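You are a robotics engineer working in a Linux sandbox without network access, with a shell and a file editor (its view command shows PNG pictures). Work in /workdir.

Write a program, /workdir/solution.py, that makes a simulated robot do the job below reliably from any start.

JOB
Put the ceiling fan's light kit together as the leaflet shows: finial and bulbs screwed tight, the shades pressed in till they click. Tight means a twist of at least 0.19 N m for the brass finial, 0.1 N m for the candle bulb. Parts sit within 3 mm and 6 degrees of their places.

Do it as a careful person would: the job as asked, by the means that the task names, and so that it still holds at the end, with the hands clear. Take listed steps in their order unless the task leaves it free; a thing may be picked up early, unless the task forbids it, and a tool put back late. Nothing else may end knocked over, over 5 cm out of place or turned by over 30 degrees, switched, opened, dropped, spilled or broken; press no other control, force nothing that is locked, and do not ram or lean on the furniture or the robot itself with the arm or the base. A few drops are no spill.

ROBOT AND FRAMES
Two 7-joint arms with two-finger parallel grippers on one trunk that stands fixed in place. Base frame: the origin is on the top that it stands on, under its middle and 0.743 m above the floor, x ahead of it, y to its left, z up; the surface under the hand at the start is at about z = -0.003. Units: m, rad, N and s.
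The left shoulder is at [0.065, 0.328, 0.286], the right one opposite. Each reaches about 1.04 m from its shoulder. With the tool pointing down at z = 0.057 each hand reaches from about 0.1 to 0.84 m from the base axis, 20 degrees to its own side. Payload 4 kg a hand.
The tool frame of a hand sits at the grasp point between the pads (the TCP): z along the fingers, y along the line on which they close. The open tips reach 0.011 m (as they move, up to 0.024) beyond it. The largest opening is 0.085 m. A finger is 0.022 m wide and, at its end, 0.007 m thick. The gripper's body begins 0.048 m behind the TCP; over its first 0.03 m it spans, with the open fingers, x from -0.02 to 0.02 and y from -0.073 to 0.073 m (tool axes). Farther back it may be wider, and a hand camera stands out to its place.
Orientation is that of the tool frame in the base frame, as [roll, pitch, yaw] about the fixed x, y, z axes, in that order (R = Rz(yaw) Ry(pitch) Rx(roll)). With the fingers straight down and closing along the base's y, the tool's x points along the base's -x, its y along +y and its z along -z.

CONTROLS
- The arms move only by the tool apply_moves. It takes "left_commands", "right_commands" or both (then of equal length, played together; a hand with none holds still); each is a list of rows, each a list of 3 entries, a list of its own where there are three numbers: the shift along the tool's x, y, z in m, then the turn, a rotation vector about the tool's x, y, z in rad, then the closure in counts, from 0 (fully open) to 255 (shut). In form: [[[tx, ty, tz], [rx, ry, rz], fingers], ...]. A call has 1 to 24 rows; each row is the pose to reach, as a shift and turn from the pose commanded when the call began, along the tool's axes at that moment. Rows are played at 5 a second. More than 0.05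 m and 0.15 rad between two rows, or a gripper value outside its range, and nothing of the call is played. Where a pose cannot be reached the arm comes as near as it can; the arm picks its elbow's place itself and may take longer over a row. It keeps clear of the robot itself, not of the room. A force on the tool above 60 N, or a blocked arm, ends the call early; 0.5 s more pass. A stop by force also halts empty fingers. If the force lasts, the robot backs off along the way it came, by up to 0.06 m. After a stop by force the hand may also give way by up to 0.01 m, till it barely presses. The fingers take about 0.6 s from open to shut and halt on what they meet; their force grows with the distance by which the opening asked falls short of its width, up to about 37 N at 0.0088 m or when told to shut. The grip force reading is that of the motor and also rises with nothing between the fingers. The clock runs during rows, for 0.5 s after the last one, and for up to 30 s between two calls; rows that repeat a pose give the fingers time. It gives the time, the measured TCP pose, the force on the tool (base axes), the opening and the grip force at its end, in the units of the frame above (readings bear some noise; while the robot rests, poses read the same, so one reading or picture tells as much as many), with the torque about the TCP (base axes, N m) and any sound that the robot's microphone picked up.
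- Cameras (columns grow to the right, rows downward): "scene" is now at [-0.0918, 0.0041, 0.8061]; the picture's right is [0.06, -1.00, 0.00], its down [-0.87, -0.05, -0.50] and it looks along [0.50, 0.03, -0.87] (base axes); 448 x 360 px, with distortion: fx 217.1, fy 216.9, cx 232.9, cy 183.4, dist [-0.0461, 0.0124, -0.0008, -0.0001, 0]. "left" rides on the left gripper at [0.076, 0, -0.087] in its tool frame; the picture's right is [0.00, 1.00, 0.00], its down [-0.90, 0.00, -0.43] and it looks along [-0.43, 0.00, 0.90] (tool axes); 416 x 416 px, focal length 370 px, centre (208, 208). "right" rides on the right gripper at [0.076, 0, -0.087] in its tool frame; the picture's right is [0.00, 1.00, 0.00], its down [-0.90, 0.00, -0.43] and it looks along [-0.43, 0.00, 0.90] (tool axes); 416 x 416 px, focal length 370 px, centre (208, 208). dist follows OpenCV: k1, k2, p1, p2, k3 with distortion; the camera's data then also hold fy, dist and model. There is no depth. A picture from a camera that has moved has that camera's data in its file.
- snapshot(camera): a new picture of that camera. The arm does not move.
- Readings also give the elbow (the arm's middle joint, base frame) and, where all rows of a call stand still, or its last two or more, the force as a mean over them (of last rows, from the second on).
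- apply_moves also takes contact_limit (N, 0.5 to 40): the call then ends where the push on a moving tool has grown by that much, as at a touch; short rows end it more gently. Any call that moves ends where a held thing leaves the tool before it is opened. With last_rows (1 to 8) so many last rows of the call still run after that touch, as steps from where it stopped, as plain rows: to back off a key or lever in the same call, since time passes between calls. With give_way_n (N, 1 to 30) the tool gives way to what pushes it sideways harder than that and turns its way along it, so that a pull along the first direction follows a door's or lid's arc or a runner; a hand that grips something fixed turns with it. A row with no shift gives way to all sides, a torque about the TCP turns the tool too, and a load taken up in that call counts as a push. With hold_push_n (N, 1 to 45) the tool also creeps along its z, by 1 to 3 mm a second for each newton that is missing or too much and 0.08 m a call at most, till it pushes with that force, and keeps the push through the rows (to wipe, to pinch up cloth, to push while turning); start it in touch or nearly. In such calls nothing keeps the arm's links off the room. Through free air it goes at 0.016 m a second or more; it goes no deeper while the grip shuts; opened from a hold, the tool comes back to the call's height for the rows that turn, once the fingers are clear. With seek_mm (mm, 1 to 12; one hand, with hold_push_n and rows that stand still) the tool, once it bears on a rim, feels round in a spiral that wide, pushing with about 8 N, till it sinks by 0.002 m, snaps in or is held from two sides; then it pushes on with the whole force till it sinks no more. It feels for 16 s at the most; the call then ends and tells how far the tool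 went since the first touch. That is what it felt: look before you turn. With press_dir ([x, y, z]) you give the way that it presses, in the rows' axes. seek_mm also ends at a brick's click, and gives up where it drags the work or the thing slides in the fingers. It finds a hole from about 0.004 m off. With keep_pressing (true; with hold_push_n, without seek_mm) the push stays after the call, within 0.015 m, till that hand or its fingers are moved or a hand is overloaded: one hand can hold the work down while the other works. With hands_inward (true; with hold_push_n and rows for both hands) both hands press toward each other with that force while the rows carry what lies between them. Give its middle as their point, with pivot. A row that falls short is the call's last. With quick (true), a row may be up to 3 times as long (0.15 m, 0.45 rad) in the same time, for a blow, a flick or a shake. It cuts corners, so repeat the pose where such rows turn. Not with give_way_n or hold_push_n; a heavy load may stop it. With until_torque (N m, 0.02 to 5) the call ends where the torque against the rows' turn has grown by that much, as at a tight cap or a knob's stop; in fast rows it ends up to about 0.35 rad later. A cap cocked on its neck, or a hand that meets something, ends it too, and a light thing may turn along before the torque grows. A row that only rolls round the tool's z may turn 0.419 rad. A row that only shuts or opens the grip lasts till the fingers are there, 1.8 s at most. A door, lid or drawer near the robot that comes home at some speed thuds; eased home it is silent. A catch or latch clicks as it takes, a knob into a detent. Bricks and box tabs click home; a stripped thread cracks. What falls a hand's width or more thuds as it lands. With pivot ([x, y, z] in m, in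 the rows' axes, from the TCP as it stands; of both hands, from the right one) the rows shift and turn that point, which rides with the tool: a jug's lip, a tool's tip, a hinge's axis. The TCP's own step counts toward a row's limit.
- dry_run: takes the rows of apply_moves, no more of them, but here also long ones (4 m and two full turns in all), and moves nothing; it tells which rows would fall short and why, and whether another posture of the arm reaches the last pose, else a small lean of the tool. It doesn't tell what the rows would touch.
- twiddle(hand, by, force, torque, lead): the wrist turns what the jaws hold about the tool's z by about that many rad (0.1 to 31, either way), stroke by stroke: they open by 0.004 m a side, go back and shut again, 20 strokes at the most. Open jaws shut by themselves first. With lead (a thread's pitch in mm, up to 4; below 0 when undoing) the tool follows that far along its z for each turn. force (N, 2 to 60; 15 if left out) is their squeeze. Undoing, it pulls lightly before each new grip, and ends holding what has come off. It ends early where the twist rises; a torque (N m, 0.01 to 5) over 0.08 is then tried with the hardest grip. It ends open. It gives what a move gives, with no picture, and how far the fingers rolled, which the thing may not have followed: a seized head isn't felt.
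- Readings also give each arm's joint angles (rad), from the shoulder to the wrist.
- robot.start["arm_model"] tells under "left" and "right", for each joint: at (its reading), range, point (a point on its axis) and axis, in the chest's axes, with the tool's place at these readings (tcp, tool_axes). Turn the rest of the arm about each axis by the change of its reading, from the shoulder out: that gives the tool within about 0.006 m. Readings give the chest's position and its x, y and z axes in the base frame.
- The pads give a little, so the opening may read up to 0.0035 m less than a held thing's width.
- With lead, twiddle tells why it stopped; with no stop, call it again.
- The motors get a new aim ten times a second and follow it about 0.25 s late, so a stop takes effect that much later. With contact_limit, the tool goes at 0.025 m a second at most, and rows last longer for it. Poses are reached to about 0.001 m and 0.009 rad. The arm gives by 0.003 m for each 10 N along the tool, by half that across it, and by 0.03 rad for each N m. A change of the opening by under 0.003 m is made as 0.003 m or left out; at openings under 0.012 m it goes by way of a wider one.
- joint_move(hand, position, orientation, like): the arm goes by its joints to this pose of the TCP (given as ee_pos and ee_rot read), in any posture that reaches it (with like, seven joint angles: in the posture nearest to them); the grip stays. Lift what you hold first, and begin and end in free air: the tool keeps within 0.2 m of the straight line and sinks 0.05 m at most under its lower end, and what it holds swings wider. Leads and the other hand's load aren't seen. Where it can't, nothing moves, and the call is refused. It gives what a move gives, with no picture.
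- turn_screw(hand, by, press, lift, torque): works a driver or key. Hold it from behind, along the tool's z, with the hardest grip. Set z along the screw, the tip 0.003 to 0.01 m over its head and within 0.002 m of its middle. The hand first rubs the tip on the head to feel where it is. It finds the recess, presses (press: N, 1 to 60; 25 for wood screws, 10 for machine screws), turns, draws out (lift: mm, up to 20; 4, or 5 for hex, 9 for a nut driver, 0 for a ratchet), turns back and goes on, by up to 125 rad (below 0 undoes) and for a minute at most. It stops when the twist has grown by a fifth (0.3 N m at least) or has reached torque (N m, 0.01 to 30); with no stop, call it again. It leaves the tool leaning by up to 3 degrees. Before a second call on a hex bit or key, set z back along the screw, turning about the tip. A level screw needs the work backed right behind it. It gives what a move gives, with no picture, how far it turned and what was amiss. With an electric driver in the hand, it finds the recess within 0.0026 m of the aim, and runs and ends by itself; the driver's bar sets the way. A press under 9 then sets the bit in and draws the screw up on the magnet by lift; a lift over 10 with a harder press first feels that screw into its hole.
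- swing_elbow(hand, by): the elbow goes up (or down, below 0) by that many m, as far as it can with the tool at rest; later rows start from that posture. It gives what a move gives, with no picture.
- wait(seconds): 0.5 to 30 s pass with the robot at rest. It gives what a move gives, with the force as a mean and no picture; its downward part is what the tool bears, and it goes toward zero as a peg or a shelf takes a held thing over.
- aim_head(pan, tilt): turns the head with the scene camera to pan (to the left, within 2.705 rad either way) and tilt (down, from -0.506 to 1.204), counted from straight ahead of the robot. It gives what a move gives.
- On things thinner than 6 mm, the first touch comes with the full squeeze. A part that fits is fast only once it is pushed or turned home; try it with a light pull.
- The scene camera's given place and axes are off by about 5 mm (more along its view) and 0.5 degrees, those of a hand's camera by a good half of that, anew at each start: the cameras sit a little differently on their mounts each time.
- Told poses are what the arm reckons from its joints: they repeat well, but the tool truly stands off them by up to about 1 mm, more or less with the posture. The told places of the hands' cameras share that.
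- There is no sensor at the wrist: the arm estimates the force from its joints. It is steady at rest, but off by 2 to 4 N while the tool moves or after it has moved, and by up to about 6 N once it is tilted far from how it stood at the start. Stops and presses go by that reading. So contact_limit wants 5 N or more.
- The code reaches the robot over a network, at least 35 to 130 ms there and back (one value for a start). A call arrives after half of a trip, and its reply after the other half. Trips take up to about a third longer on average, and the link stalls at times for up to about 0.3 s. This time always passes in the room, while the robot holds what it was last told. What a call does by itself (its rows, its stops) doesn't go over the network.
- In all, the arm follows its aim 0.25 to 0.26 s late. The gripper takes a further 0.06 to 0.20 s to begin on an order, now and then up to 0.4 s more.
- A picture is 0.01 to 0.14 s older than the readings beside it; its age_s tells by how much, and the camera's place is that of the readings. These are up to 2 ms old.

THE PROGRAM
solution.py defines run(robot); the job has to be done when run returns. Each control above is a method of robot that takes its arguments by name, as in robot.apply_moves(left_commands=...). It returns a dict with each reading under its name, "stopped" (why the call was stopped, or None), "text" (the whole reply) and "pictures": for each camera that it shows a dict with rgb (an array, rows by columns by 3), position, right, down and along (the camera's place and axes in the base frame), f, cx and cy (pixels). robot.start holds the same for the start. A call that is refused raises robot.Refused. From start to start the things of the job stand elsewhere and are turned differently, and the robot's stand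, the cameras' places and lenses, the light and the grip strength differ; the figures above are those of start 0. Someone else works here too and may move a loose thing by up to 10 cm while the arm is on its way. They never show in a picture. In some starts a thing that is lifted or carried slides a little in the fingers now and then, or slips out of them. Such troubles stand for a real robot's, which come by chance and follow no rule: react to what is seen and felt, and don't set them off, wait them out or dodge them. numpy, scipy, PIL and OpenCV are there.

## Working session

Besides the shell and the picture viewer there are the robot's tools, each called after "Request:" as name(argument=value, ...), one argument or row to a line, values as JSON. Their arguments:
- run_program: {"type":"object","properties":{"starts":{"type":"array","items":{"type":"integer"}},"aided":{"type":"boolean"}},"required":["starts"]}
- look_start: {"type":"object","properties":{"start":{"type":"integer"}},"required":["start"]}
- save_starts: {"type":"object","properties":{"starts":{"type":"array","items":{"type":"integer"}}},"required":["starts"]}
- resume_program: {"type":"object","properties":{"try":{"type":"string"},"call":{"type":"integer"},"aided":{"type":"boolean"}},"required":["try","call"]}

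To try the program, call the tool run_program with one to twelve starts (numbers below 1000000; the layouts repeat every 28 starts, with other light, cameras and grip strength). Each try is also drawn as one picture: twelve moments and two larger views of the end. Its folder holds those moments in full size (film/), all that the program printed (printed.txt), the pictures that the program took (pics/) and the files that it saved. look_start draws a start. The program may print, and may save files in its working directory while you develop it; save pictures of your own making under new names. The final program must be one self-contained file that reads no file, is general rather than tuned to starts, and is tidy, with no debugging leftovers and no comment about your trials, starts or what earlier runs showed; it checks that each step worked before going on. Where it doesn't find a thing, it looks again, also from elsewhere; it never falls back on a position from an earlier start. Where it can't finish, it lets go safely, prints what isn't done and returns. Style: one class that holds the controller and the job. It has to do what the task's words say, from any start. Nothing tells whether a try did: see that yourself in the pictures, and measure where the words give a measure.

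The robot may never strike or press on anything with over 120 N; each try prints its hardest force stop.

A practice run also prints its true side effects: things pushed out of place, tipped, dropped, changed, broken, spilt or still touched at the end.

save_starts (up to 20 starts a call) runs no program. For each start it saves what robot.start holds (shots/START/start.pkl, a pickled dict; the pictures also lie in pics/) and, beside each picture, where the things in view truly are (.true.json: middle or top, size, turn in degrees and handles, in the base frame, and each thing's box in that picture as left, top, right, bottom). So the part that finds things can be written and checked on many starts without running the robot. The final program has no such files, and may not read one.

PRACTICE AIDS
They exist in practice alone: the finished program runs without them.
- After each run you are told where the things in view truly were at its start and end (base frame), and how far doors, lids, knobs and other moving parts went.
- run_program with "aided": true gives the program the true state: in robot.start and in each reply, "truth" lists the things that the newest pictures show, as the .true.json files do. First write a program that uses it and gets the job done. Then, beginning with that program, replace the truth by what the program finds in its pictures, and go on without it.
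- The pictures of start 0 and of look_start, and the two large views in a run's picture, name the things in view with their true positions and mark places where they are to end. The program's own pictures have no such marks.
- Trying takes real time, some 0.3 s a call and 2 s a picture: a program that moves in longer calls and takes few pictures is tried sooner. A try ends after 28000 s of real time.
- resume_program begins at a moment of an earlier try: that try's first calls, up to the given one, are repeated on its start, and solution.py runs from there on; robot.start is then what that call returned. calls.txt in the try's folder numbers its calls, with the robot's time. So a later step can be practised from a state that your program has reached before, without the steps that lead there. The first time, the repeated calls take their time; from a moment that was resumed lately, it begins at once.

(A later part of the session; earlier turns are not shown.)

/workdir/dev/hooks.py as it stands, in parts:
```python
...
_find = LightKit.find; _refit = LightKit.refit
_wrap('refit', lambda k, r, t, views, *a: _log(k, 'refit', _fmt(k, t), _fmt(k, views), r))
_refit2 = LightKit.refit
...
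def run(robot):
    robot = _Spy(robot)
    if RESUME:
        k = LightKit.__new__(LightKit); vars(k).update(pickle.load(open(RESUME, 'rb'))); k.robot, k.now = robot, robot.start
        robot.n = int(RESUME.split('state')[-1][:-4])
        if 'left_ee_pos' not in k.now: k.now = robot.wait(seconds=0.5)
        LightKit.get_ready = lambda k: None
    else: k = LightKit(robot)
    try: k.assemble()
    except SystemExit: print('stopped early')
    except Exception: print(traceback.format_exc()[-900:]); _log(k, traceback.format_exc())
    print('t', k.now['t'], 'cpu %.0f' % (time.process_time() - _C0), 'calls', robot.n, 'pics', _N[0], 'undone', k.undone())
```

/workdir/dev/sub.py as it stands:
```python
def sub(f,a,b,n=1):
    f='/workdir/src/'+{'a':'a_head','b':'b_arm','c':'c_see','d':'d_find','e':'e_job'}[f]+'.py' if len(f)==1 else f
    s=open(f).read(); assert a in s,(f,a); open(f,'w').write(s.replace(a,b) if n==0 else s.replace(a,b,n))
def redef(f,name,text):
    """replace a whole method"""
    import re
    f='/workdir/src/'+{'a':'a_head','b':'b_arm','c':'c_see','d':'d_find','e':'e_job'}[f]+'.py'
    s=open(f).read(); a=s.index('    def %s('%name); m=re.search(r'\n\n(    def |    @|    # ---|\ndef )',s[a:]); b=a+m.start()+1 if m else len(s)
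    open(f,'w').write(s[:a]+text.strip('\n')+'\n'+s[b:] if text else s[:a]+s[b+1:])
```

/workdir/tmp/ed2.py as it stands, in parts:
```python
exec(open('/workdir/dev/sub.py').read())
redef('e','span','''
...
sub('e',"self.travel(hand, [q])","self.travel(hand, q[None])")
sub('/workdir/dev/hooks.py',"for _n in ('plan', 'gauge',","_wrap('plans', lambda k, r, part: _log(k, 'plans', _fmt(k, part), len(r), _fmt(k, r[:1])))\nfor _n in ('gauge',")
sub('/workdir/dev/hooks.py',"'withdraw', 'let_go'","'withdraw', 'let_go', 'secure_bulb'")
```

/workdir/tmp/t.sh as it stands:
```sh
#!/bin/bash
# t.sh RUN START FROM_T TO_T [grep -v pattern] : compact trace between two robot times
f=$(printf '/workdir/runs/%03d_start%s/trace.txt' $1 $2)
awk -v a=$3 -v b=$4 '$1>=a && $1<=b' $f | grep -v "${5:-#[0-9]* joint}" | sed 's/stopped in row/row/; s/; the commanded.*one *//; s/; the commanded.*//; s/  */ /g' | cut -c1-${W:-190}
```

Request:
run_program(
  starts=[28,1,57,2,31,4,33,6,36,37,12,41],
  aided=true,
)

```text
start 28: the program ran to its end; ended at 191 s after 57 calls; force stops 0; side effects: fanlight cover is still touched; picture: runs/043_start28/film.png
truly, at the start (base frame, m): fan light fitter middle [0.435, 0.011, 0.037], turned 92.0 degrees; brass centre cover middle [0.293, 0.255, 0.013], turned 175.0 degrees; brass finial middle [0.166, 0.295, 0.009], turned 106.0 degrees; candle bulb middle [0.205, 0.163, 0.017], turned 116.0 degrees; candle bulb middle [0.189, 0.021, 0.012], turned 24.0 degrees; candle bulb middle [0.22, 0.2, 0.044], turned 175.0 degrees; candle bulb middle [0.251, 0.126, 0.018], turned -44.0 degrees; amber tulip shade middle [0.866, 0.186, 0.042], turned 103.0 degrees; amber tulip shade middle [0.721, 0.211, 0.042], turned 172.0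 degrees; amber tulip shade middle [0.838, 0.039, 0.042], turned 129.0 degrees; amber tulip shade middle [0.705, 0.094, 0.042], turned 172.0 degrees; fan light leaflet middle [0.412, -0.238, 0.13], turned 175.0 degrees; bulb board middle [0.252, 0.183, 0.008], turned 175.0 degrees
truly, at the end (base frame, m): fan light fitter middle [0.435, 0.011, 0.037], turned 92.0 degrees; brass centre cover middle [0.435, 0.012, 0.161], turned 160.0 degrees; brass finial middle [0.166, 0.295, 0.009], turned 106.0 degrees; candle bulb middle [0.205, 0.163, 0.017], turned 116.0 degrees; candle bulb middle [0.189, 0.021, 0.012], turned 24.0 degrees; candle bulb middle [0.22, 0.2, 0.044], turned 175.0 degrees; candle bulb middle [0.251, 0.126, 0.018], turned -44.0 degrees; amber tulip shade middle [0.866, 0.186, 0.042], turned 103.0 degrees; amber tulip shade middle [0.721, 0.211, 0.042], turned 172.0 degrees; fan light leaflet middle [0.412, -0.238, 0.13], turned 175.0 degrees; bulb board middle [0.252, 0.183, 0.008], turned 175.0 degrees; shade board middle [0.772, 0.144, 0.0], turned 172.0 degrees
truly, parts that move: keep carton short first flap turns from 0 (shut) to 190 (open) degrees: 182.5 at the start, 182.5 to 182.5 on the way, 182.5 at the end; keep carton long front flap turns from 0 (shut) to 190 (open) degrees: 132.6 at the start, 132.6 to 132.6 on the way, 132.6 at the end
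       ~~~~~~~~~~^^
  File "solution.py", line 1294, in assemble
    self.next_step()
    ~~~~~~~~~~~~~~^^
  File "solution.py", line 1389, in _next
    return _step(k)
  File "solution.py", line 1262, in next_step
    self.set_in(hand)
    ~~~~~~~~~~~^^^^^^
  File "solution.py", line 1344, in g
    try: r = f(k, *a, **kw)
             ~^^^^^^^^^^^^^
  File "solution.py", line 1065, in set_in
    self.check_fitter([self.look([watcher], self.marks(self.fitter), 0.38, 0.7, but=self.fitter)])
    ~~~~~~~~~~~~~~~~~^^^^^^^^^^^^^^^^^^^^^^^^^^^^^^^^^^^^^^^^^^^^^^^^^^^^^^^^^^^^^^^^^^^^^^^^^^^^^
  File "solution.py", line 1026, in check_fitter
    there = self.refit(self.fitter, views, self.things() + list(others), least=FAINT)
  File "solution.py", line 1348, in g
    if post: post(k, r, *a, **kw)
             ~~~~^^^^^^^^^^^^^^^^
TypeError: <lambda>() got an unexpected keyword argument 'least'

t 190.4 cpu 43 calls 57 pics 18 undone ['cover', 'finial', 'bulb', 'bulb', 'bulb', 'bulb', 'shade', 'shade', 'shade', 'shade']

start 1: the program ran to its end; ended at 251 s after 88 calls; force stops 0; side effects: fanlight cover is still touched; picture: runs/043_start1/film.png
truly, at the start (base frame, m): fan light fitter middle [0.464, 0.133, 0.039], turned -30.0 degrees; brass centre cover middle [0.249, 0.296, 0.013], turned -175.0 degrees; brass finial middle [0.088, 0.245, 0.008], turned -172.0 degrees; candle bulb middle [0.182, 0.277, 0.018], turned -64.0 degrees; candle bulb middle [0.273, 0.106, 0.018], turned 144.0 degrees; candle bulb middle [0.179, 0.222, 0.047], turned -175.0 degrees; candle bulb middle [0.148, 0.101, 0.018], turned 64.0 degrees; amber tulip shade middle [0.851, 0.328, 0.044], turned 145.0 degrees; amber tulip shade middle [0.684, 0.323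, 0.044], turned -70.0 degrees; amber tulip shade middle [0.693, 0.048, 0.039], turned -27.0 degrees; amber tulip shade middle [0.713, 0.191, 0.044], turned 98.0 degrees; fan light leaflet middle [0.392, -0.174, 0.128], turned -170.0 degrees; bulb board middle [0.218, 0.21, 0.006], turned -175.0 degrees
truly, at the end (base frame, m): fan light fitter middle [0.464, 0.133, 0.039], turned -30.0 degrees; brass centre cover middle [0.463, 0.132, 0.176], turned 155.0 degrees; brass finial middle [0.088, 0.245, 0.008], turned -172.0 degrees; candle bulb middle [0.19, 0.28, 0.018], turned 19.0 degrees; candle bulb middle [0.278, 0.113, 0.017], turned 62.0 degrees; candle bulb middle [0.179, 0.222, 0.047], turned -175.0 degrees; candle bulb middle [0.72, -0.123, 0.011], turned -33.0 degrees; amber tulip shade middle [0.851, 0.328, 0.044], turned 145.0 degrees; amber tulip shade middle [0.684, 0.323, 0.044], turned -70.0 degrees; amber tulip shade middle [0.693, 0.048, 0.039], turned -27.0 degrees; bulb board middle [0.218, 0.21, 0.006], turned -175.0 degrees; fan light leaflet middle [0.392, -0.174, 0.128], turned -170.0 degrees; shade board middle [0.736, 0.251, -0.002], turned -175.0 degrees
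truly, parts that move: keep carton short first flap turns from 0 (shut) to 190 (open) degrees: 155.6 at the start, 155.6 to 155.6 on the way, 155.6 at the end; keep carton long front flap turns from 0 (shut) to 190 (open) degrees: 133.2 at the start, 133.2 to 133.2 on the way, 133.2 at the end
Setback: there is no clear way for the left arm.
       ~~~~~~~~~~^^
  File "solution.py", line 1294, in assemble
    self.next_step()
    ~~~~~~~~~~~~~~^^
  File "solution.py", line 1389, in _next
    return _step(k)
  File "solution.py", line 1262, in next_step
    self.set_in(hand)
    ~~~~~~~~~~~^^^^^^
  File "solution.py", line 1344, in g
    try: r = f(k, *a, **kw)
             ~^^^^^^^^^^^^^
  File "solution.py", line 1065, in set_in
    self.check_fitter([self.look([watcher], self.marks(self.fitter), 0.38, 0.7, but=self.fitter)])
    ~~~~~~~~~~~~~~~~~^^^^^^^^^^^^^^^^^^^^^^^^^^^^^^^^^^^^^^^^^^^^^^^^^^^^^^^^^^^^^^^^^^^^^^^^^^^^^
  File "solution.py", line 1026, in check_fitter
    there = self.refit(self.fitter, views, self.things() + list(others), least=FAINT)
  File "solution.py", line 1348, in g
    if post: post(k, r, *a, **kw)
             ~~~~^^^^^^^^^^^^^^^^
TypeError: <lambda>() got an unexpected keyword argument 'least'

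t 250.8 cpu 49 calls 88 pics 23 undone ['cover', 'finial', 'bulb', 'bulb', 'bulb', 'bulb', 'shade', 'shade', 'shade', 'shade']

start 57: the program ran to its end; ended at 250 s after 88 calls; force stops 0; side effects: fanlight cover is still touched; picture: runs/043_start57/film.png
truly, at the start (base frame, m): fan light fitter middle [0.464, 0.133, 0.039], turned -30.0 degrees; brass centre cover middle [0.249, 0.295, 0.013], turned -175.0 degrees; brass finial middle [0.064, 0.241, 0.008], turned 9.0 degrees; candle bulb middle [0.182, 0.277, 0.018], turned -65.0 degrees; candle bulb middle [0.273, 0.106, 0.018], turned 144.0 degrees; candle bulb middle [0.179, 0.222, 0.047], turned -175.0 degrees; candle bulb middle [0.148, 0.101, 0.018], turned 64.0 degrees; amber tulip shade middle [0.852, 0.328, 0.044], turned 145.0 degrees; amber tulip shade middle [0.684, 0.323, 0.044], turned -70.0 degrees; amber tulip shade middle [0.693, 0.048, 0.039], turned -27.0 degrees; amber tulip shade middle [0.713, 0.191, 0.044], turned 98.0 degrees; fan light leaflet middle [0.392, -0.174, 0.128], turned -170.0 degrees
truly, at the end (base frame, m): fan light fitter middle [0.464, 0.133, 0.039], turned -30.0 degrees; brass centre cover middle [0.462, 0.136, 0.178], turned 155.0 degrees; brass finial middle [0.064, 0.241, 0.008], turned 9.0 degrees; candle bulb middle [0.191, 0.28, 0.018], turned 19.0 degrees; candle bulb middle [0.278, 0.113, 0.017], turned 62.0 degrees; candle bulb middle [0.179, 0.222, 0.047], turned -175.0 degrees; candle bulb middle [0.718, -0.124, 0.011], turned -111.0 degrees; amber tulip shade middle [0.852, 0.328, 0.044], turned 145.0 degrees; amber tulip shade middle [0.684, 0.323, 0.044], turned -70.0 degrees; amber tulip shade middle [0.693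, 0.048, 0.039], turned -27.0 degrees; bulb board middle [0.218, 0.21, 0.006], turned -175.0 degrees; fan light leaflet middle [0.392, -0.174, 0.128], turned -170.0 degrees; shade board middle [0.736, 0.251, -0.002], turned -175.0 degrees
truly, parts that move: keep carton short first flap turns from 0 (shut) to 190 (open) degrees: 155.6 at the start, 155.6 to 155.6 on the way, 155.6 at the end; keep carton long front flap turns from 0 (shut) to 190 (open) degrees: 133.2 at the start, 133.2 to 133.2 on the way, 133.2 at the end
Setback: there is no clear way for the left arm.
       ~~~~~~~~~~^^
  File "solution.py", line 1294, in assemble
    self.next_step()
    ~~~~~~~~~~~~~~^^
  File "solution.py", line 1389, in _next
    return _step(k)
  File "solution.py", line 1262, in next_step
    self.set_in(hand)
    ~~~~~~~~~~~^^^^^^
  File "solution.py", line 1344, in g
    try: r = f(k, *a, **kw)
             ~^^^^^^^^^^^^^
  File "solution.py", line 1065, in set_in
    self.check_fitter([self.look([watcher], self.marks(self.fitter), 0.38, 0.7, but=self.fitter)])
    ~~~~~~~~~~~~~~~~~^^^^^^^^^^^^^^^^^^^^^^^^^^^^^^^^^^^^^^^^^^^^^^^^^^^^^^^^^^^^^^^^^^^^^^^^^^^^^
  File "solution.py", line 1026, in check_fitter
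    there = self.refit(self.fitter, views, self.things() + list(others), least=FAINT)
  File "solution.py", line 1348, in g
    if post: post(k, r, *a, **kw)
             ~~~~^^^^^^^^^^^^^^^^
TypeError: <lambda>() got an unexpected keyword argument 'least'

t 249.7 cpu 49 calls 88 pics 23 undone ['cover', 'finial', 'bulb', 'bulb', 'bulb', 'bulb', 'shade', 'shade', 'shade', 'shade']

start 2: the program ran to its end; ended at 262 s after 82 calls; force stops 0; side effects: fanlight cover is still touched; picture: runs/043_start2/film.png
truly, at the start (base frame, m): fan light fitter middle [0.506, 0.117, 0.041], turned -163.0 degrees; brass centre cover middle [0.297, 0.327, 0.015], turned -177.0 degrees; brass finial middle [0.17, 0.324, 0.016], turned 137.0 degrees; candle bulb middle [0.282, 0.226, 0.02], turned 114.0 degrees; candle bulb middle [0.313, 0.121, 0.02], turned 9.0 degrees; candle bulb middle [0.235, 0.314, 0.02], turned -48.0 degrees; candle bulb middle [0.189, 0.158, 0.02], turned 167.0 degrees; amber tulip shade middle [0.852, 0.353, 0.047], turned 173.0 degrees; amber tulip shade middle [0.718, 0.301, 0.047], turned -175.0 degrees; amber tulip shade middle [0.86, 0.181, 0.047], turned -175.0 degrees; amber tulip shade middle [0.739, 0.125, 0.047], turned -174.0 degrees; fan light leaflet middle [0.62, -0.144, 0.131], turned -179.0 degrees; bulb board middle [0.265, 0.243, 0.009], turned -177.0 degrees
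truly, at the end (base frame, m): fan light fitter middle [0.506, 0.117, 0.041], turned -163.0 degrees; brass centre cover middle [0.505, 0.118, 0.176], turned 158.0 degrees; brass finial middle [0.146, 0.371, 0.011], turned -65.0 degrees; candle bulb middle [0.282, 0.226, 0.02], turned 113.0 degrees; candle bulb middle [0.313, 0.121, 0.02], turned 9.0 degrees; candle bulb middle [0.189, 0.354, 0.02], turned 126.0 degrees; candle bulb middle [0.179, -0.066, 0.014], turned -91.0 degrees; amber tulip shade middle [0.852, 0.353, 0.047], turned 173.0 degrees; amber tulip shade middle [0.718, 0.301, 0.047], turned -175.0 degrees; amber tulip shade middle [0.739, 0.125, 0.047], turned -174.0 degrees; fan light leaflet middle [0.62, -0.144, 0.131], turned -179.0 degrees; bulb board middle [0.265, 0.243, 0.009], turned -177.0 degrees; shade board middle [0.789, 0.241, 0.001], turned -175.0 degrees
truly, parts that move: keep carton short first flap turns from 0 (shut) to 190 (open) degrees: 185.8 at the start, 185.8 to 185.8 on the way, 185.8 at the end; keep carton long front flap turns from 0 (shut) to 190 (open) degrees: 143.6 at the start, 143.6 to 143.6 on the way, 143.6 at the end
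       ~~~~~~~~~~^^
  File "solution.py", line 1294, in assemble
    self.next_step()
    ~~~~~~~~~~~~~~^^
  File "solution.py", line 1389, in _next
    return _step(k)
  File "solution.py", line 1262, in next_step
    self.set_in(hand)
    ~~~~~~~~~~~^^^^^^
  File "solution.py", line 1344, in g
    try: r = f(k, *a, **kw)
             ~^^^^^^^^^^^^^
  File "solution.py", line 1065, in set_in
    self.check_fitter([self.look([watcher], self.marks(self.fitter), 0.38, 0.7, but=self.fitter)])
    ~~~~~~~~~~~~~~~~~^^^^^^^^^^^^^^^^^^^^^^^^^^^^^^^^^^^^^^^^^^^^^^^^^^^^^^^^^^^^^^^^^^^^^^^^^^^^^
  File "solution.py", line 1026, in check_fitter
    there = self.refit(self.fitter, views, self.things() + list(others), least=FAINT)
  File "solution.py", line 1348, in g
    if post: post(k, r, *a, **kw)
             ~~~~^^^^^^^^^^^^^^^^
TypeError: <lambda>() got an unexpected keyword argument 'least'

t 262.2 cpu 59 calls 82 pics 23 undone ['cover', 'finial', 'bulb', 'bulb', 'bulb', 'bulb', 'shade', 'shade', 'shade', 'shade']

start 31: the program ran to its end; ended at 181 s after 59 calls; force stops 0; side effects: fanlight cover is still touched; picture: runs/043_start31/film.png
truly, at the start (base frame, m): fan light fitter middle [0.467, 0.048, 0.039], turned -155.0 degrees; brass centre cover middle [0.282, 0.291, 0.015], turned 180.0 degrees; brass finial middle [0.199, 0.291, 0.021], turned 180.0 degrees; candle bulb middle [0.281, 0.226, 0.047], turned 180.0 degrees; candle bulb middle [0.143, 0.09, 0.014], turned 100.0 degrees; candle bulb middle [0.147, 0.237, 0.014], turned -149.0 degrees; candle bulb middle [0.226, 0.111, 0.019], turned 51.0 degrees; amber tulip shade middle [0.894, 0.22, 0.045], turned -124.0 degrees; amber tulip shade middle [0.753, 0.205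, 0.045], turned 103.0 degrees; amber tulip shade middle [0.814, 0.054, 0.045], turned 166.0 degrees; amber tulip shade middle [0.69, 0.069, 0.045], turned -141.0 degrees; fan light leaflet middle [0.542, -0.239, 0.131], turned 162.0 degrees; bulb board middle [0.246, 0.212, 0.009], turned 180.0 degrees; shade board middle [0.766, 0.133, 0.001], turned 166.0 degrees
truly, at the end (base frame, m): fan light fitter middle [0.467, 0.048, 0.039], turned -155.0 degrees; brass centre cover middle [0.465, 0.049, 0.169], turned 150.0 degrees; brass finial middle [0.199, 0.291, 0.021], turned 180.0 degrees; candle bulb middle [0.281, 0.226, 0.047], turned 180.0 degrees; candle bulb middle [0.143, 0.09, 0.014], turned 100.0 degrees; candle bulb middle [0.147, 0.237, 0.014], turned -149.0 degrees; candle bulb middle [0.226, 0.111, 0.019], turned 51.0 degrees; amber tulip shade middle [0.894, 0.22, 0.045], turned -124.0 degrees; amber tulip shade middle [0.753, 0.205, 0.045], turned 103.0 degrees; amber tulip shade middle [0.69, 0.069, 0.045], turned -141.0 degrees; fan light leaflet middle [0.542, -0.239, 0.131], turned 162.0 degrees; bulb board middle [0.246, 0.212, 0.009], turned 180.0 degrees; shade board middle [0.766, 0.133, 0.001], turned 166.0 degrees
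truly, parts that move: keep carton short first flap turns from 0 (shut) to 190 (open) degrees: 166.2 at the start, 166.2 to 166.2 on the way, 166.2 at the end; keep carton long front flap turns from 0 (shut) to 190 (open) degrees: 165.7 at the start, 165.7 to 165.7 on the way, 165.7 at the end; keep carton long rear flap turns from 0 (shut) to 190 (open) degrees: 186.4 at the start, 186.4 to 186.4 on the way, 186.4 at the end
       ~~~~~~~~~~^^
  File "solution.py", line 1294, in assemble
    self.next_step()
    ~~~~~~~~~~~~~~^^
  File "solution.py", line 1389, in _next
    return _step(k)
  File "solution.py", line 1262, in next_step
    self.set_in(hand)
    ~~~~~~~~~~~^^^^^^
  File "solution.py", line 1344, in g
    try: r = f(k, *a, **kw)
             ~^^^^^^^^^^^^^
  File "solution.py", line 1065, in set_in
    self.check_fitter([self.look([watcher], self.marks(self.fitter), 0.38, 0.7, but=self.fitter)])
    ~~~~~~~~~~~~~~~~~^^^^^^^^^^^^^^^^^^^^^^^^^^^^^^^^^^^^^^^^^^^^^^^^^^^^^^^^^^^^^^^^^^^^^^^^^^^^^
  File "solution.py", line 1026, in check_fitter
    there = self.refit(self.fitter, views, self.things() + list(others), least=FAINT)
  File "solution.py", line 1348, in g
    if post: post(k, r, *a, **kw)
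             ~~~~^^^^^^^^^^^^^^^^
TypeError: <lambda>() got an unexpected keyword argument 'least'

t 180.8 cpu 44 calls 59 pics 18 undone ['cover', 'finial', 'bulb', 'bulb', 'bulb', 'bulb', 'shade', 'shade', 'shade', 'shade']

start 4: the program ran to its end; ended at 235 s after 79 calls; force stops 0; side effects: fanlight cover is still touched; picture: runs/043_start4/film.png
truly, at the start (base frame, m): fan light fitter middle [0.424, 0.008, 0.038], turned -177.0 degrees; brass centre cover middle [0.277, 0.243, 0.014], turned 176.0 degrees; brass finial middle [0.171, 0.236, 0.016], turned -6.0 degrees; candle bulb middle [0.216, 0.151, 0.019], turned 15.0 degrees; candle bulb middle [0.235, 0.094, 0.019], turned 89.0 degrees; candle bulb middle [0.073, 0.238, 0.013], turned 129.0 degrees; candle bulb middle [0.161, 0.07, 0.019], turned 87.0 degrees; amber tulip shade middle [0.874, 0.203, 0.044], turned -126.0 degrees; amber tulip shade middle [0.71, 0.208, 0.044], turned 131.0 degrees; amber tulip shade middle [0.807, 0.055, 0.044], turned 173.0 degrees; amber tulip shade middle [0.697, -0.077, 0.038], turned -68.0 degrees; fan light leaflet middle [0.372, -0.243, 0.131], turned 171.0 degrees; bulb board middle [0.237, 0.17, 0.009], turned 176.0 degrees; shade board middle [0.752, 0.124, 0.001], turned 173.0 degrees
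truly, at the end (base frame, m): fan light fitter middle [0.424, 0.008, 0.038], turned -177.0 degrees; brass centre cover middle [0.422, 0.01, 0.166], turned 146.0 degrees; brass finial middle [0.174, 0.236, 0.016], turned -12.0 degrees; candle bulb middle [0.214, 0.16, 0.019], turned 99.0 degrees; candle bulb middle [0.222, 0.095, 0.019], turned 174.0 degrees; candle bulb middle [0.073, 0.238, 0.013], turned 129.0 degrees; candle bulb middle [0.478, 0.245, 0.013], turned 143.0 degrees; amber tulip shade middle [0.874, 0.203, 0.044], turned -126.0 degrees; amber tulip shade middle [0.71, 0.208, 0.044], turned 131.0 degrees; amber tulip shade middle [0.807, 0.055, 0.044], turned 173.0 degrees; amber tulip shade middle [0.697, -0.077, 0.038], turned -68.0 degrees; fan light leaflet middle [0.372, -0.243, 0.131], turned 171.0 degrees; bulb board middle [0.237, 0.17, 0.009], turned 176.0 degrees; shade board middle [0.752, 0.124, 0.001], turned 173.0 degrees
truly, parts that move: keep carton long front flap turns from 0 (shut) to 190 (open) degrees: 150.1 at the start, 150.1 to 150.1 on the way, 150.1 at the end; keep carton short first flap turns from 0 (shut) to 190 (open) degrees: 160.5 at the start, 160.5 to 160.5 on the way, 160.5 at the end
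       ~~~~~~~~~~^^
  File "solution.py", line 1294, in assemble
    self.next_step()
    ~~~~~~~~~~~~~~^^
  File "solution.py", line 1389, in _next
    return _step(k)
  File "solution.py", line 1262, in next_step
    self.set_in(hand)
    ~~~~~~~~~~~^^^^^^
  File "solution.py", line 1344, in g
    try: r = f(k, *a, **kw)
             ~^^^^^^^^^^^^^
  File "solution.py", line 1065, in set_in
    self.check_fitter([self.look([watcher], self.marks(self.fitter), 0.38, 0.7, but=self.fitter)])
    ~~~~~~~~~~~~~~~~~^^^^^^^^^^^^^^^^^^^^^^^^^^^^^^^^^^^^^^^^^^^^^^^^^^^^^^^^^^^^^^^^^^^^^^^^^^^^^
  File "solution.py", line 1026, in check_fitter
    there = self.refit(self.fitter, views, self.things() + list(others), least=FAINT)
  File "solution.py", line 1348, in g
    if post: post(k, r, *a, **kw)
             ~~~~^^^^^^^^^^^^^^^^
TypeError: <lambda>() got an unexpected keyword argument 'least'

t 234.6 cpu 51 calls 79 pics 23 undone ['cover', 'finial', 'bulb', 'bulb', 'bulb', 'bulb', 'shade', 'shade', 'shade', 'shade']

start 33: the program ran to its end; ended at 232 s after 76 calls; force stops 0; side effects: fanlight cover is still touched; picture: runs/043_start33/film.png
truly, at the start (base frame, m): fan light fitter middle [0.465, 0.08, 0.041], turned -176.0 degrees; brass centre cover middle [0.304, 0.282, 0.016], turned 174.0 degrees; brass finial middle [0.192, 0.302, 0.018], turned -85.0 degrees; candle bulb middle [0.301, 0.179, 0.021], turned 56.0 degrees; candle bulb middle [0.264, 0.097, 0.021], turned -136.0 degrees; candle bulb middle [0.166, 0.195, 0.018], turned 176.0 degrees; candle bulb middle [0.172, 0.099, 0.021], turned 75.0 degrees; amber tulip shade middle [0.879, 0.247, 0.047], turned 60.0 degrees; amber tulip shade middle [0.728, 0.241,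 0.047], turned -48.0 degrees; amber tulip shade middle [0.847, 0.067, 0.047], turned -59.0 degrees; amber tulip shade middle [0.712, 0.102, 0.047], turned 174.0 degrees; fan light leaflet middle [0.407, -0.225, 0.132], turned -178.0 degrees; bulb board middle [0.26, 0.206, 0.01], turned 174.0 degrees
truly, at the end (base frame, m): fan light fitter middle [0.465, 0.08, 0.041], turned -176.0 degrees; brass centre cover middle [0.464, 0.079, 0.175], turned 160.0 degrees; brass finial middle [0.192, 0.302, 0.018], turned -85.0 degrees; candle bulb middle [0.301, 0.179, 0.021], turned 56.0 degrees; candle bulb middle [0.264, 0.097, 0.021], turned -136.0 degrees; candle bulb middle [0.165, 0.192, 0.017], turned -151.0 degrees; candle bulb middle [0.751, -0.12, 0.015], turned -86.0 degrees; amber tulip shade middle [0.879, 0.247, 0.047], turned 60.0 degrees; amber tulip shade middle [0.728, 0.241, 0.047], turned -48.0 degrees; amber tulip shade middle [0.847, 0.067, 0.047], turned -59.0 degrees; amber tulip shade middle [0.712, 0.102, 0.047], turned 174.0 degrees; bulb board middle [0.26, 0.206, 0.01], turned 174.0 degrees; fan light leaflet middle [0.407, -0.225, 0.132], turned -178.0 degrees; shade board middle [0.778, 0.156, 0.002], turned 174.0 degrees
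truly, parts that move: keep carton short first flap turns from 0 (shut) to 190 (open) degrees: 128.8 at the start, 128.8 to 128.8 on the way, 128.8 at the end; keep carton long rear flap turns from 0 (shut) to 190 (open) degrees: 150.1 at the start, 150.1 to 150.1 on the way, 150.1 at the end; keep carton long front flap turns from 0 (shut) to 190 (open) degrees: 162.5 at the start, 162.5 to 162.5 on the way, 162.5 at the end
       ~~~~~~~~~~^^
  File "solution.py", line 1294, in assemble
    self.next_step()
    ~~~~~~~~~~~~~~^^
  File "solution.py", line 1389, in _next
    return _step(k)
  File "solution.py", line 1262, in next_step
    self.set_in(hand)
    ~~~~~~~~~~~^^^^^^
  File "solution.py", line 1344, in g
    try: r = f(k, *a, **kw)
             ~^^^^^^^^^^^^^
  File "solution.py", line 1065, in set_in
    self.check_fitter([self.look([watcher], self.marks(self.fitter), 0.38, 0.7, but=self.fitter)])
    ~~~~~~~~~~~~~~~~~^^^^^^^^^^^^^^^^^^^^^^^^^^^^^^^^^^^^^^^^^^^^^^^^^^^^^^^^^^^^^^^^^^^^^^^^^^^^^
  File "solution.py", line 1026, in check_fitter
    there = self.refit(self.fitter, views, self.things() + list(others), least=FAINT)
  File "solution.py", line 1348, in g
    if post: post(k, r, *a, **kw)
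             ~~~~^^^^^^^^^^^^^^^^
TypeError: <lambda>() got an unexpected keyword argument 'least'

t 231.9 cpu 48 calls 76 pics 21 undone ['cover', 'finial', 'bulb', 'bulb', 'bulb', 'bulb', 'shade', 'shade', 'shade', 'shade']

start 6: the program ran to its end; ended at 236 s after 76 calls; force stops 0; side effects: fanlight cover is still touched; picture: runs/043_start6/film.png
truly, at the start (base frame, m): fan light fitter middle [0.486, 0.102, 0.034], turned 85.0 degrees; brass centre cover middle [0.321, 0.3, 0.009], turned -180.0 degrees; brass finial middle [0.192, 0.254, 0.006], turned 136.0 degrees; candle bulb middle [0.324, 0.203, 0.013], turned 81.0 degrees; candle bulb middle [0.277, 0.11, 0.014], turned -157.0 degrees; candle bulb middle [0.271, 0.193, 0.014], turned 56.0 degrees; candle bulb middle [0.218, 0.102, 0.013], turned 132.0 degrees; amber tulip shade middle [0.923, 0.321, 0.04], turned -78.0 degrees; amber tulip shade middle [0.731, 0.292, 0.04], turned 176.0 degrees; amber tulip shade middle [0.868, 0.118, 0.04], turned 169.0 degrees; amber tulip shade middle [0.722, 0.162, 0.04], turned 176.0 degrees; fan light leaflet middle [0.503, -0.171, 0.125], turned 165.0 degrees; bulb board middle [0.286, 0.221, 0.003], turned -180.0 degrees
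truly, at the end (base frame, m): fan light fitter middle [0.486, 0.102, 0.034], turned 85.0 degrees; brass centre cover middle [0.484, 0.103, 0.164], turned 166.0 degrees; brass finial middle [0.192, 0.254, 0.006], turned 136.0 degrees; candle bulb middle [0.324, 0.203, 0.013], turned 81.0 degrees; candle bulb middle [0.277, 0.11, 0.014], turned -157.0 degrees; candle bulb middle [0.271, 0.193, 0.014], turned 56.0 degrees; candle bulb middle [0.145, -0.151, 0.007], turned 159.0 degrees; amber tulip shade middle [0.923, 0.321, 0.04], turned -78.0 degrees; amber tulip shade middle [0.731, 0.292, 0.04], turned 176.0 degrees; amber tulip shade middle [0.868, 0.118, 0.04], turned 169.0 degrees; amber tulip shade middle [0.722, 0.162, 0.04], turned 176.0 degrees; fan light leaflet middle [0.503, -0.171, 0.125], turned 165.0 degrees; bulb board middle [0.286, 0.221, 0.003], turned -180.0 degrees; shade board middle [0.792, 0.222, -0.005], turned 176.0 degrees
truly, parts that move: keep carton short first flap turns from 0 (shut) to 190 (open) degrees: 139 at the start, 139 to 139 on the way, 139 at the end; keep carton long front flap turns from 0 (shut) to 190 (open) degrees: 150.1 at the start, 150.1 to 150.1 on the way, 150.1 at the end
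       ~~~~~~~~~~^^
  File "solution.py", line 1294, in assemble
    self.next_step()
    ~~~~~~~~~~~~~~^^
  File "solution.py", line 1389, in _next
    return _step(k)
  File "solution.py", line 1262, in next_step
    self.set_in(hand)
    ~~~~~~~~~~~^^^^^^
  File "solution.py", line 1344, in g
    try: r = f(k, *a, **kw)
             ~^^^^^^^^^^^^^
  File "solution.py", line 1065, in set_in
    self.check_fitter([self.look([watcher], self.marks(self.fitter), 0.38, 0.7, but=self.fitter)])
    ~~~~~~~~~~~~~~~~~^^^^^^^^^^^^^^^^^^^^^^^^^^^^^^^^^^^^^^^^^^^^^^^^^^^^^^^^^^^^^^^^^^^^^^^^^^^^^
  File "solution.py", line 1026, in check_fitter
    there = self.refit(self.fitter, views, self.things() + list(others), least=FAINT)
  File "solution.py", line 1348, in g
    if post: post(k, r, *a, **kw)
             ~~~~^^^^^^^^^^^^^^^^
TypeError: <lambda>() got an unexpected keyword argument 'least'

t 235.9 cpu 47 calls 76 pics 21 undone ['cover', 'finial', 'bulb', 'bulb', 'bulb', 'bulb', 'shade', 'shade', 'shade', 'shade']

start 36: the program ran to its end; ended at 290 s after 90 calls; force stops 0; side effects: fanlight cover is still touched; picture: runs/043_start36/film.png
truly, at the start (base frame, m): fan light fitter middle [0.484, 0.023, 0.039], turned -106.0 degrees; brass centre cover middle [0.289, 0.262, 0.013], turned 175.0 degrees; brass finial middle [0.205, 0.269, 0.02], turned 175.0 degrees; candle bulb middle [0.284, 0.197, 0.047], turned 175.0 degrees; candle bulb middle [0.192, 0.094, 0.018], turned -51.0 degrees; candle bulb middle [0.171, 0.227, 0.018], turned 89.0 degrees; candle bulb middle [0.267, 0.062, 0.018], turned 5.0 degrees; amber tulip shade middle [0.87, 0.211, 0.045], turned 82.0 degrees; amber tulip shade middle [0.698, 0.229, 0.045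], turned -45.0 degrees; amber tulip shade middle [0.811, 0.088, 0.045], turned -6.0 degrees; amber tulip shade middle [0.72, -0.036, 0.039], turned -97.0 degrees; fan light leaflet middle [0.548, -0.252, 0.129], turned -174.0 degrees; bulb board middle [0.246, 0.185, 0.007], turned 175.0 degrees; shade board middle [0.764, 0.141, -0.001], turned 175.0 degrees
truly, at the end (base frame, m): fan light fitter middle [0.484, 0.023, 0.039], turned -106.0 degrees; brass centre cover middle [0.483, 0.024, 0.172], turned 145.0 degrees; brass finial middle [0.205, 0.27, 0.02], turned 175.0 degrees; candle bulb middle [0.284, 0.198, 0.047], turned 175.0 degrees; candle bulb middle [0.181, 0.085, 0.018], turned -137.0 degrees; candle bulb middle [-0.056, 0.198, 0.012], turned 172.0 degrees; candle bulb middle [0.31, -0.178, 0.012], turned -55.0 degrees; amber tulip shade middle [0.87, 0.211, 0.045], turned 82.0 degrees; amber tulip shade middle [0.698, 0.229, 0.045], turned -45.0 degrees; amber tulip shade middle [0.811, 0.088, 0.045], turned -6.0 degrees; amber tulip shade middle [0.72, -0.036, 0.039], turned -97.0 degrees; fan light leaflet middle [0.548, -0.252, 0.129], turned -174.0 degrees; bulb board middle [0.246, 0.186, 0.007], turned 175.0 degrees; shade board middle [0.764, 0.141, -0.001], turned 175.0 degrees
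truly, parts that move: keep carton long front flap turns from 0 (shut) to 190 (open) degrees: 173.5 at the start, 173.5 to 173.5 on the way, 173.5 at the end; keep carton long rear flap turns from 0 (shut) to 190 (open) degrees: 150.1 at the start, 150.1 to 150.1 on the way, 150.1 at the end; keep carton short first flap turns from 0 (shut) to 190 (open) degrees: 132.8 at the start, 132.8 to 132.8 on the way, 132.8 at the end
Setback: the fingers did not get round the bulb.
       ~~~~~~~~~~^^
  File "solution.py", line 1294, in assemble
    self.next_step()
    ~~~~~~~~~~~~~~^^
  File "solution.py", line 1389, in _next
    return _step(k)
  File "solution.py", line 1262, in next_step
    self.set_in(hand)
    ~~~~~~~~~~~^^^^^^
  File "solution.py", line 1344, in g
    try: r = f(k, *a, **kw)
             ~^^^^^^^^^^^^^
  File "solution.py", line 1065, in set_in
    self.check_fitter([self.look([watcher], self.marks(self.fitter), 0.38, 0.7, but=self.fitter)])
    ~~~~~~~~~~~~~~~~~^^^^^^^^^^^^^^^^^^^^^^^^^^^^^^^^^^^^^^^^^^^^^^^^^^^^^^^^^^^^^^^^^^^^^^^^^^^^^
  File "solution.py", line 1026, in check_fitter
    there = self.refit(self.fitter, views, self.things() + list(others), least=FAINT)
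  File "solution.py", line 1348, in g
    if post: post(k, r, *a, **kw)
             ~~~~^^^^^^^^^^^^^^^^
TypeError: <lambda>() got an unexpected keyword argument 'least'

t 290.3 cpu 55 calls 90 pics 27 undone ['cover', 'finial', 'bulb', 'bulb', 'bulb', 'bulb', 'shade', 'shade', 'shade', 'shade']

start 37: the program ran to its end; ended at 179 s after 58 calls; force stops 0; side effects: fanlight cover is still touched; picture: runs/043_start37/film.png
truly, at the start (base frame, m): fan light fitter middle [0.482, 0.105, 0.033], turned -110.0 degrees; brass centre cover middle [0.274, 0.312, 0.008], turned 180.0 degrees; brass finial middle [0.2, 0.312, 0.009], turned 35.0 degrees; candle bulb middle [0.273, 0.246, 0.041], turned 180.0 degrees; candle bulb middle [0.229, 0.116, 0.013], turned 139.0 degrees; candle bulb middle [0.11, 0.224, 0.007], turned -174.0 degrees; candle bulb middle [0.019, 0.135, 0.006], turned -157.0 degrees; amber tulip shade middle [0.883, 0.252, 0.039], turned -2.0 degrees; amber tulip shade middle [0.691, 0.283, 0.039], turned 179.0 degrees; amber tulip shade middle [0.703, 0.035, 0.033], turned -85.0 degrees; amber tulip shade middle [0.765, 0.146, 0.039], turned -176.0 degrees; fan light leaflet middle [0.464, -0.202, 0.123], turned -179.0 degrees; bulb board middle [0.237, 0.231, 0.002], turned 180.0 degrees
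truly, at the end (base frame, m): fan light fitter middle [0.482, 0.105, 0.033], turned -110.0 degrees; brass centre cover middle [0.48, 0.105, 0.166], turned 149.0 degrees; brass finial middle [0.2, 0.312, 0.009], turned 35.0 degrees; candle bulb middle [0.273, 0.246, 0.041], turned 180.0 degrees; candle bulb middle [0.229, 0.116, 0.013], turned 139.0 degrees; candle bulb middle [0.11, 0.224, 0.007], turned -174.0 degrees; candle bulb middle [0.019, 0.135, 0.006], turned -157.0 degrees; amber tulip shade middle [0.883, 0.252, 0.039], turned -2.0 degrees; amber tulip shade middle [0.691, 0.283, 0.039], turned 179.0 degrees; amber tulip shade middle [0.703, 0.035, 0.033], turned -85.0 degrees; fan light leaflet middle [0.464, -0.202, 0.123], turned -179.0 degrees; bulb board middle [0.237, 0.231, 0.002], turned 180.0 degrees; shade board middle [0.755, 0.216, -0.007], turned 179.0 degrees
truly, parts that move: keep carton short first flap turns from 0 (shut) to 190 (open) degrees: 135.6 at the start, 135.6 to 135.6 on the way, 135.6 at the end; keep carton long rear flap turns from 0 (shut) to 190 (open) degrees: 134.7 at the start, 134.7 to 134.7 on the way, 134.7 at the end; keep carton long front flap turns from 0 (shut) to 190 (open) degrees: 170.1 at the start, 170.1 to 170.1 on the way, 170.1 at the end
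       ~~~~~~~~~~^^
  File "solution.py", line 1294, in assemble
    self.next_step()
    ~~~~~~~~~~~~~~^^
  File "solution.py", line 1389, in _next
    return _step(k)
  File "solution.py", line 1262, in next_step
    self.set_in(hand)
    ~~~~~~~~~~~^^^^^^
  File "solution.py", line 1344, in g
    try: r = f(k, *a, **kw)
             ~^^^^^^^^^^^^^
  File "solution.py", line 1065, in set_in
    self.check_fitter([self.look([watcher], self.marks(self.fitter), 0.38, 0.7, but=self.fitter)])
    ~~~~~~~~~~~~~~~~~^^^^^^^^^^^^^^^^^^^^^^^^^^^^^^^^^^^^^^^^^^^^^^^^^^^^^^^^^^^^^^^^^^^^^^^^^^^^^
  File "solution.py", line 1026, in check_fitter
    there = self.refit(self.fitter, views, self.things() + list(others), least=FAINT)
  File "solution.py", line 1348, in g
    if post: post(k, r, *a, **kw)
             ~~~~^^^^^^^^^^^^^^^^
TypeError: <lambda>() got an unexpected keyword argument 'least'

t 179.2 cpu 49 calls 58 pics 18 undone ['cover', 'finial', 'bulb', 'bulb', 'bulb', 'bulb', 'shade', 'shade', 'shade', 'shade']

start 12: the program ran to its end; ended at 200 s after 61 calls; force stops 0; side effects: fanlight cover is still touched; picture: runs/043_start12/film.png
truly, at the start (base frame, m): fan light fitter middle [0.531, 0.192, 0.038], turned -55.0 degrees; brass centre cover middle [0.297, 0.357, 0.014], turned -174.0 degrees; brass finial middle [0.225, 0.339, 0.015], turned -11.0 degrees; candle bulb middle [0.318, 0.256, 0.018], turned 74.0 degrees; candle bulb middle [0.39, 0.171, 0.012], turned -6.0 degrees; candle bulb middle [0.214, 0.252, 0.018], turned 86.0 degrees; candle bulb middle [0.2, 0.185, 0.018], turned 103.0 degrees; amber tulip shade middle [0.872, 0.41, 0.045], turned 66.0 degrees; amber tulip shade middle [0.725, 0.374, 0.045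], turned -173.0 degrees; amber tulip shade middle [0.88, 0.25, 0.045], turned -175.0 degrees; amber tulip shade middle [0.793, 0.117, 0.031], turned 20.0 degrees; fan light leaflet middle [0.533, -0.08, 0.13], turned -169.0 degrees; bulb board middle [0.27, 0.275, 0.008], turned -174.0 degrees
truly, at the end (base frame, m): fan light fitter middle [0.531, 0.192, 0.038], turned -55.0 degrees; brass centre cover middle [0.529, 0.192, 0.168], turned 154.0 degrees; brass finial middle [0.225, 0.339, 0.015], turned -11.0 degrees; candle bulb middle [0.317, 0.256, 0.018], turned 75.0 degrees; candle bulb middle [0.39, 0.171, 0.012], turned -6.0 degrees; candle bulb middle [0.214, 0.252, 0.018], turned 86.0 degrees; candle bulb middle [0.2, 0.185, 0.018], turned 103.0 degrees; amber tulip shade middle [0.872, 0.41, 0.045], turned 66.0 degrees; amber tulip shade middle [0.725, 0.374, 0.045], turned -173.0 degrees; amber tulip shade middle [0.88, 0.25, 0.045], turned -175.0 degrees; amber tulip shade middle [0.793, 0.117, 0.031], turned 20.0 degrees; fan light leaflet middle [0.533, -0.08, 0.13], turned -169.0 degrees; bulb board middle [0.27, 0.275, 0.008], turned -174.0 degrees; shade board middle [0.792, 0.322, 0.0], turned -173.0 degrees
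truly, parts that move: keep carton long front flap turns from 0 (shut) to 190 (open) degrees: 157.1 at the start, 157.1 to 157.1 on the way, 157.1 at the end; keep carton short first flap turns from 0 (shut) to 190 (open) degrees: 169.5 at the start, 169.5 to 169.5 on the way, 169.5 at the end
       ~~~~~~~~~~^^
  File "solution.py", line 1294, in assemble
    self.next_step()
    ~~~~~~~~~~~~~~^^
  File "solution.py", line 1389, in _next
    return _step(k)
  File "solution.py", line 1262, in next_step
    self.set_in(hand)
    ~~~~~~~~~~~^^^^^^
  File "solution.py", line 1344, in g
    try: r = f(k, *a, **kw)
             ~^^^^^^^^^^^^^
  File "solution.py", line 1065, in set_in
    self.check_fitter([self.look([watcher], self.marks(self.fitter), 0.38, 0.7, but=self.fitter)])
    ~~~~~~~~~~~~~~~~~^^^^^^^^^^^^^^^^^^^^^^^^^^^^^^^^^^^^^^^^^^^^^^^^^^^^^^^^^^^^^^^^^^^^^^^^^^^^^
  File "solution.py", line 1026, in check_fitter
    there = self.refit(self.fitter, views, self.things() + list(others), least=FAINT)
  File "solution.py", line 1348, in g
    if post: post(k, r, *a, **kw)
             ~~~~^^^^^^^^^^^^^^^^
TypeError: <lambda>() got an unexpected keyword argument 'least'

t 200.3 cpu 45 calls 61 pics 20 undone ['cover', 'finial', 'bulb', 'bulb', 'bulb', 'bulb', 'shade', 'shade', 'shade', 'shade']

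start 41: the program ran to its end; ended at 181 s after 57 calls; force stops 0; side effects: fanlight cover is still touched; picture: runs/043_start41/film.png
truly, at the start (base frame, m): fan light fitter middle [0.497, 0.0, 0.037], turned 89.0 degrees; brass centre cover middle [0.277, 0.288, 0.011], turned 176.0 degrees; brass finial middle [0.188, 0.294, 0.018], turned 176.0 degrees; candle bulb middle [0.272, 0.219, 0.046], turned 176.0 degrees; candle bulb middle [0.197, 0.114, 0.016], turned 54.0 degrees; candle bulb middle [0.213, 0.189, 0.016], turned 76.0 degrees; candle bulb middle [0.149, 0.154, 0.016], turned -75.0 degrees; amber tulip shade middle [0.85, 0.21, 0.043], turned -19.0 degrees; amber tulip shade middle [0.685, 0.233, 0.043], turned 176.0 degrees; amber tulip shade middle [0.807, 0.09, 0.043], turned 176.0 degrees; amber tulip shade middle [0.684, 0.12, 0.043], turned 92.0 degrees; fan light leaflet middle [0.405, -0.236, 0.125], turned 170.0 degrees; bulb board middle [0.233, 0.206, 0.005], turned 176.0 degrees
truly, at the end (base frame, m): fan light fitter middle [0.497, 0.0, 0.037], turned 89.0 degrees; brass centre cover middle [0.496, 0.0, 0.178], turned 148.0 degrees; brass finial middle [0.188, 0.294, 0.018], turned 176.0 degrees; candle bulb middle [0.272, 0.219, 0.046], turned 176.0 degrees; candle bulb middle [0.197, 0.114, 0.016], turned 54.0 degrees; candle bulb middle [0.213, 0.189, 0.016], turned 76.0 degrees; candle bulb middle [0.149, 0.154, 0.016], turned -75.0 degrees; amber tulip shade middle [0.85, 0.21, 0.043], turned -19.0 degrees; amber tulip shade middle [0.685, 0.233, 0.043], turned 176.0 degrees; amber tulip shade middle [0.807, 0.09, 0.043], turned 176.0 degrees; amber tulip shade middle [0.684, 0.12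, 0.043], turned 92.0 degrees; fan light leaflet middle [0.405, -0.236, 0.125], turned 170.0 degrees; shade board middle [0.746, 0.161, -0.004], turned 176.0 degrees; bulb board middle [0.233, 0.206, 0.005], turned 176.0 degrees
truly, parts that move: keep carton short first flap turns from 0 (shut) to 190 (open) degrees: 152.3 at the start, 152.3 to 152.3 on the way, 152.3 at the end; keep carton long rear flap turns from 0 (shut) to 190 (open) degrees: 150.1 at the start, 150.1 to 150.1 on the way, 150.1 at the end
       ~~~~~~~~~~^^
  File "solution.py", line 1294, in assemble
    self.next_step()
    ~~~~~~~~~~~~~~^^
  File "solution.py", line 1389, in _next
    return _step(k)
  File "solution.py", line 1262, in next_step
    self.set_in(hand)
    ~~~~~~~~~~~^^^^^^
  File "solution.py", line 1344, in g
    try: r = f(k, *a, **kw)
             ~^^^^^^^^^^^^^
  File "solution.py", line 1065, in set_in
    self.check_fitter([self.look([watcher], self.marks(self.fitter), 0.38, 0.7, but=self.fitter)])
    ~~~~~~~~~~~~~~~~~^^^^^^^^^^^^^^^^^^^^^^^^^^^^^^^^^^^^^^^^^^^^^^^^^^^^^^^^^^^^^^^^^^^^^^^^^^^^^
  File "solution.py", line 1026, in check_fitter
    there = self.refit(self.fitter, views, self.things() + list(others), least=FAINT)
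  File "solution.py", line 1348, in g
    if post: post(k, r, *a, **kw)
             ~~~~^^^^^^^^^^^^^^^^
TypeError: <lambda>() got an unexpected keyword argument 'least'

t 181.1 cpu 46 calls 57 pics 18 undone ['cover', 'finial', 'bulb', 'bulb', 'bulb', 'bulb', 'shade', 'shade', 'shade', 'shade']
```

```bash
cd /workdir; python3 - <<'E'
exec(open('/workdir/dev/sub.py').read())
sub('/workdir/dev/hooks.py',"lambda k, r, t, views, *a: _log","lambda k, r, t, views, *a, **kw: _log")
sub('/workdir/dev/hooks.py',"print(traceback.format_exc()[-900:])","print(traceback.format_exc()[-120:])")
E
W=150 tmp/t.sh 43 36 140 215 "#[0-9]* joint\|refit\|found\|snap" | head -16; W=150 tmp/t.sh 43 1 130 215 "refit\|found" | grep -B7 "no clear" | head -9
```

```text
 159.6 46 STEP at call 45 scale 0.998 table -0.0028
 159.6 46 >secure_bulb
 159.6 46 >fetch <bulb [0.1715 0.2261 0.021 ] [ 0. -1. 0.03] 0.75 err[-0.5 0.9 -3. ]>
 159.6 46 plans <bulb [0.1715 0.2261 0.021 ] [ 0. -1. 0.03] 0.75 err[-0.5 0.9 -3. ]> 12 [plan(13.8 left direct=True z=[ 0. 0.55 -0.84] lean=55)]
 185.7 48 plans <bulb [0.1715 0.228 0.0191] [-0.01 -1. 0.07] 0.74 err[-0.5 -1. -1.1]> 12 [plan(13.1 left direct=True z=[ 0. 0.65 -0.76] lean=45)]
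 189.2 48 #51 apply l [0.175, 0.154, 0.1124] F[0.0, -0.4, 0.2] M-0.06 w0.0369 rows2 
 201.4 48 #56 apply l [0.1705, 0.1816, 0.0648] F[0.3, 0.0, -0.4] M0.09 w0.0369 rows1 
 201.4 48 off [-0.8 0. 0. ]
 204.0 48 #57 apply l [0.172, 0.207, 0.0359] F[-0.2, 0.7, 1.6] M-0.13 w0.0369 rows10 row 10 (left hand): the force on the tool changed by as much as w
 204.0 48 off [ 0.6 -4.7 4.6]
 204.8 48 #58 apply l [0.1718, 0.2057, 0.0374] F[-0.1, -0.3, 1.1] M-0.11 w0.0369 rows1 
 204.8 48 !fetch RuntimeError('the fingers did not get round the bulb')
 204.8 48 !secure_bulb RuntimeError('the fingers did not get round the bulb')
 204.8 48 >take_stock
 204.8 48 >withdraw
 204.8 48 >let_go left 0.0369
 173.0 43 off [-0.3 -0.8 0.5]
 175.6 43 #54 apply l [0.147, 0.0955, 0.0313] F[0.2, 0.7, -1.2] M0.12 w0.0374 rows10 
 177.0 43 #55 apply l [0.1471, 0.0955, 0.0315] F[0.3, 0.5, -0.4] M0.12 w0.0325 rows2 
 178.6 43 #56 apply l [0.1471, 0.0956, 0.0915] F[0.3, -0.8, -1.3] M0.04 w0.0325 rows5 
 178.6 43 >put_down left
 178.6 44 plans <bulb [ 0.78 -0.09 0.0153] [1. 0. 0.] 0.00 err[-507. 196. 2.7]> 11 [plan(0.1 right direct=False z=[ 0.26 -0. -0.97] lean=105)]
 178.6 44 plans <bulb [ 0.78 -0.09 0.0153] [0.91 0.41 0. ] 0.00 err[-507. 196. 2.7]> 9 [plan(1.8 left direct=True z=[ 0.2 -0.46 -0.87] lean=90)]
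 178.6 44 !put_down RuntimeError('there is no clear way for the left arm')
```

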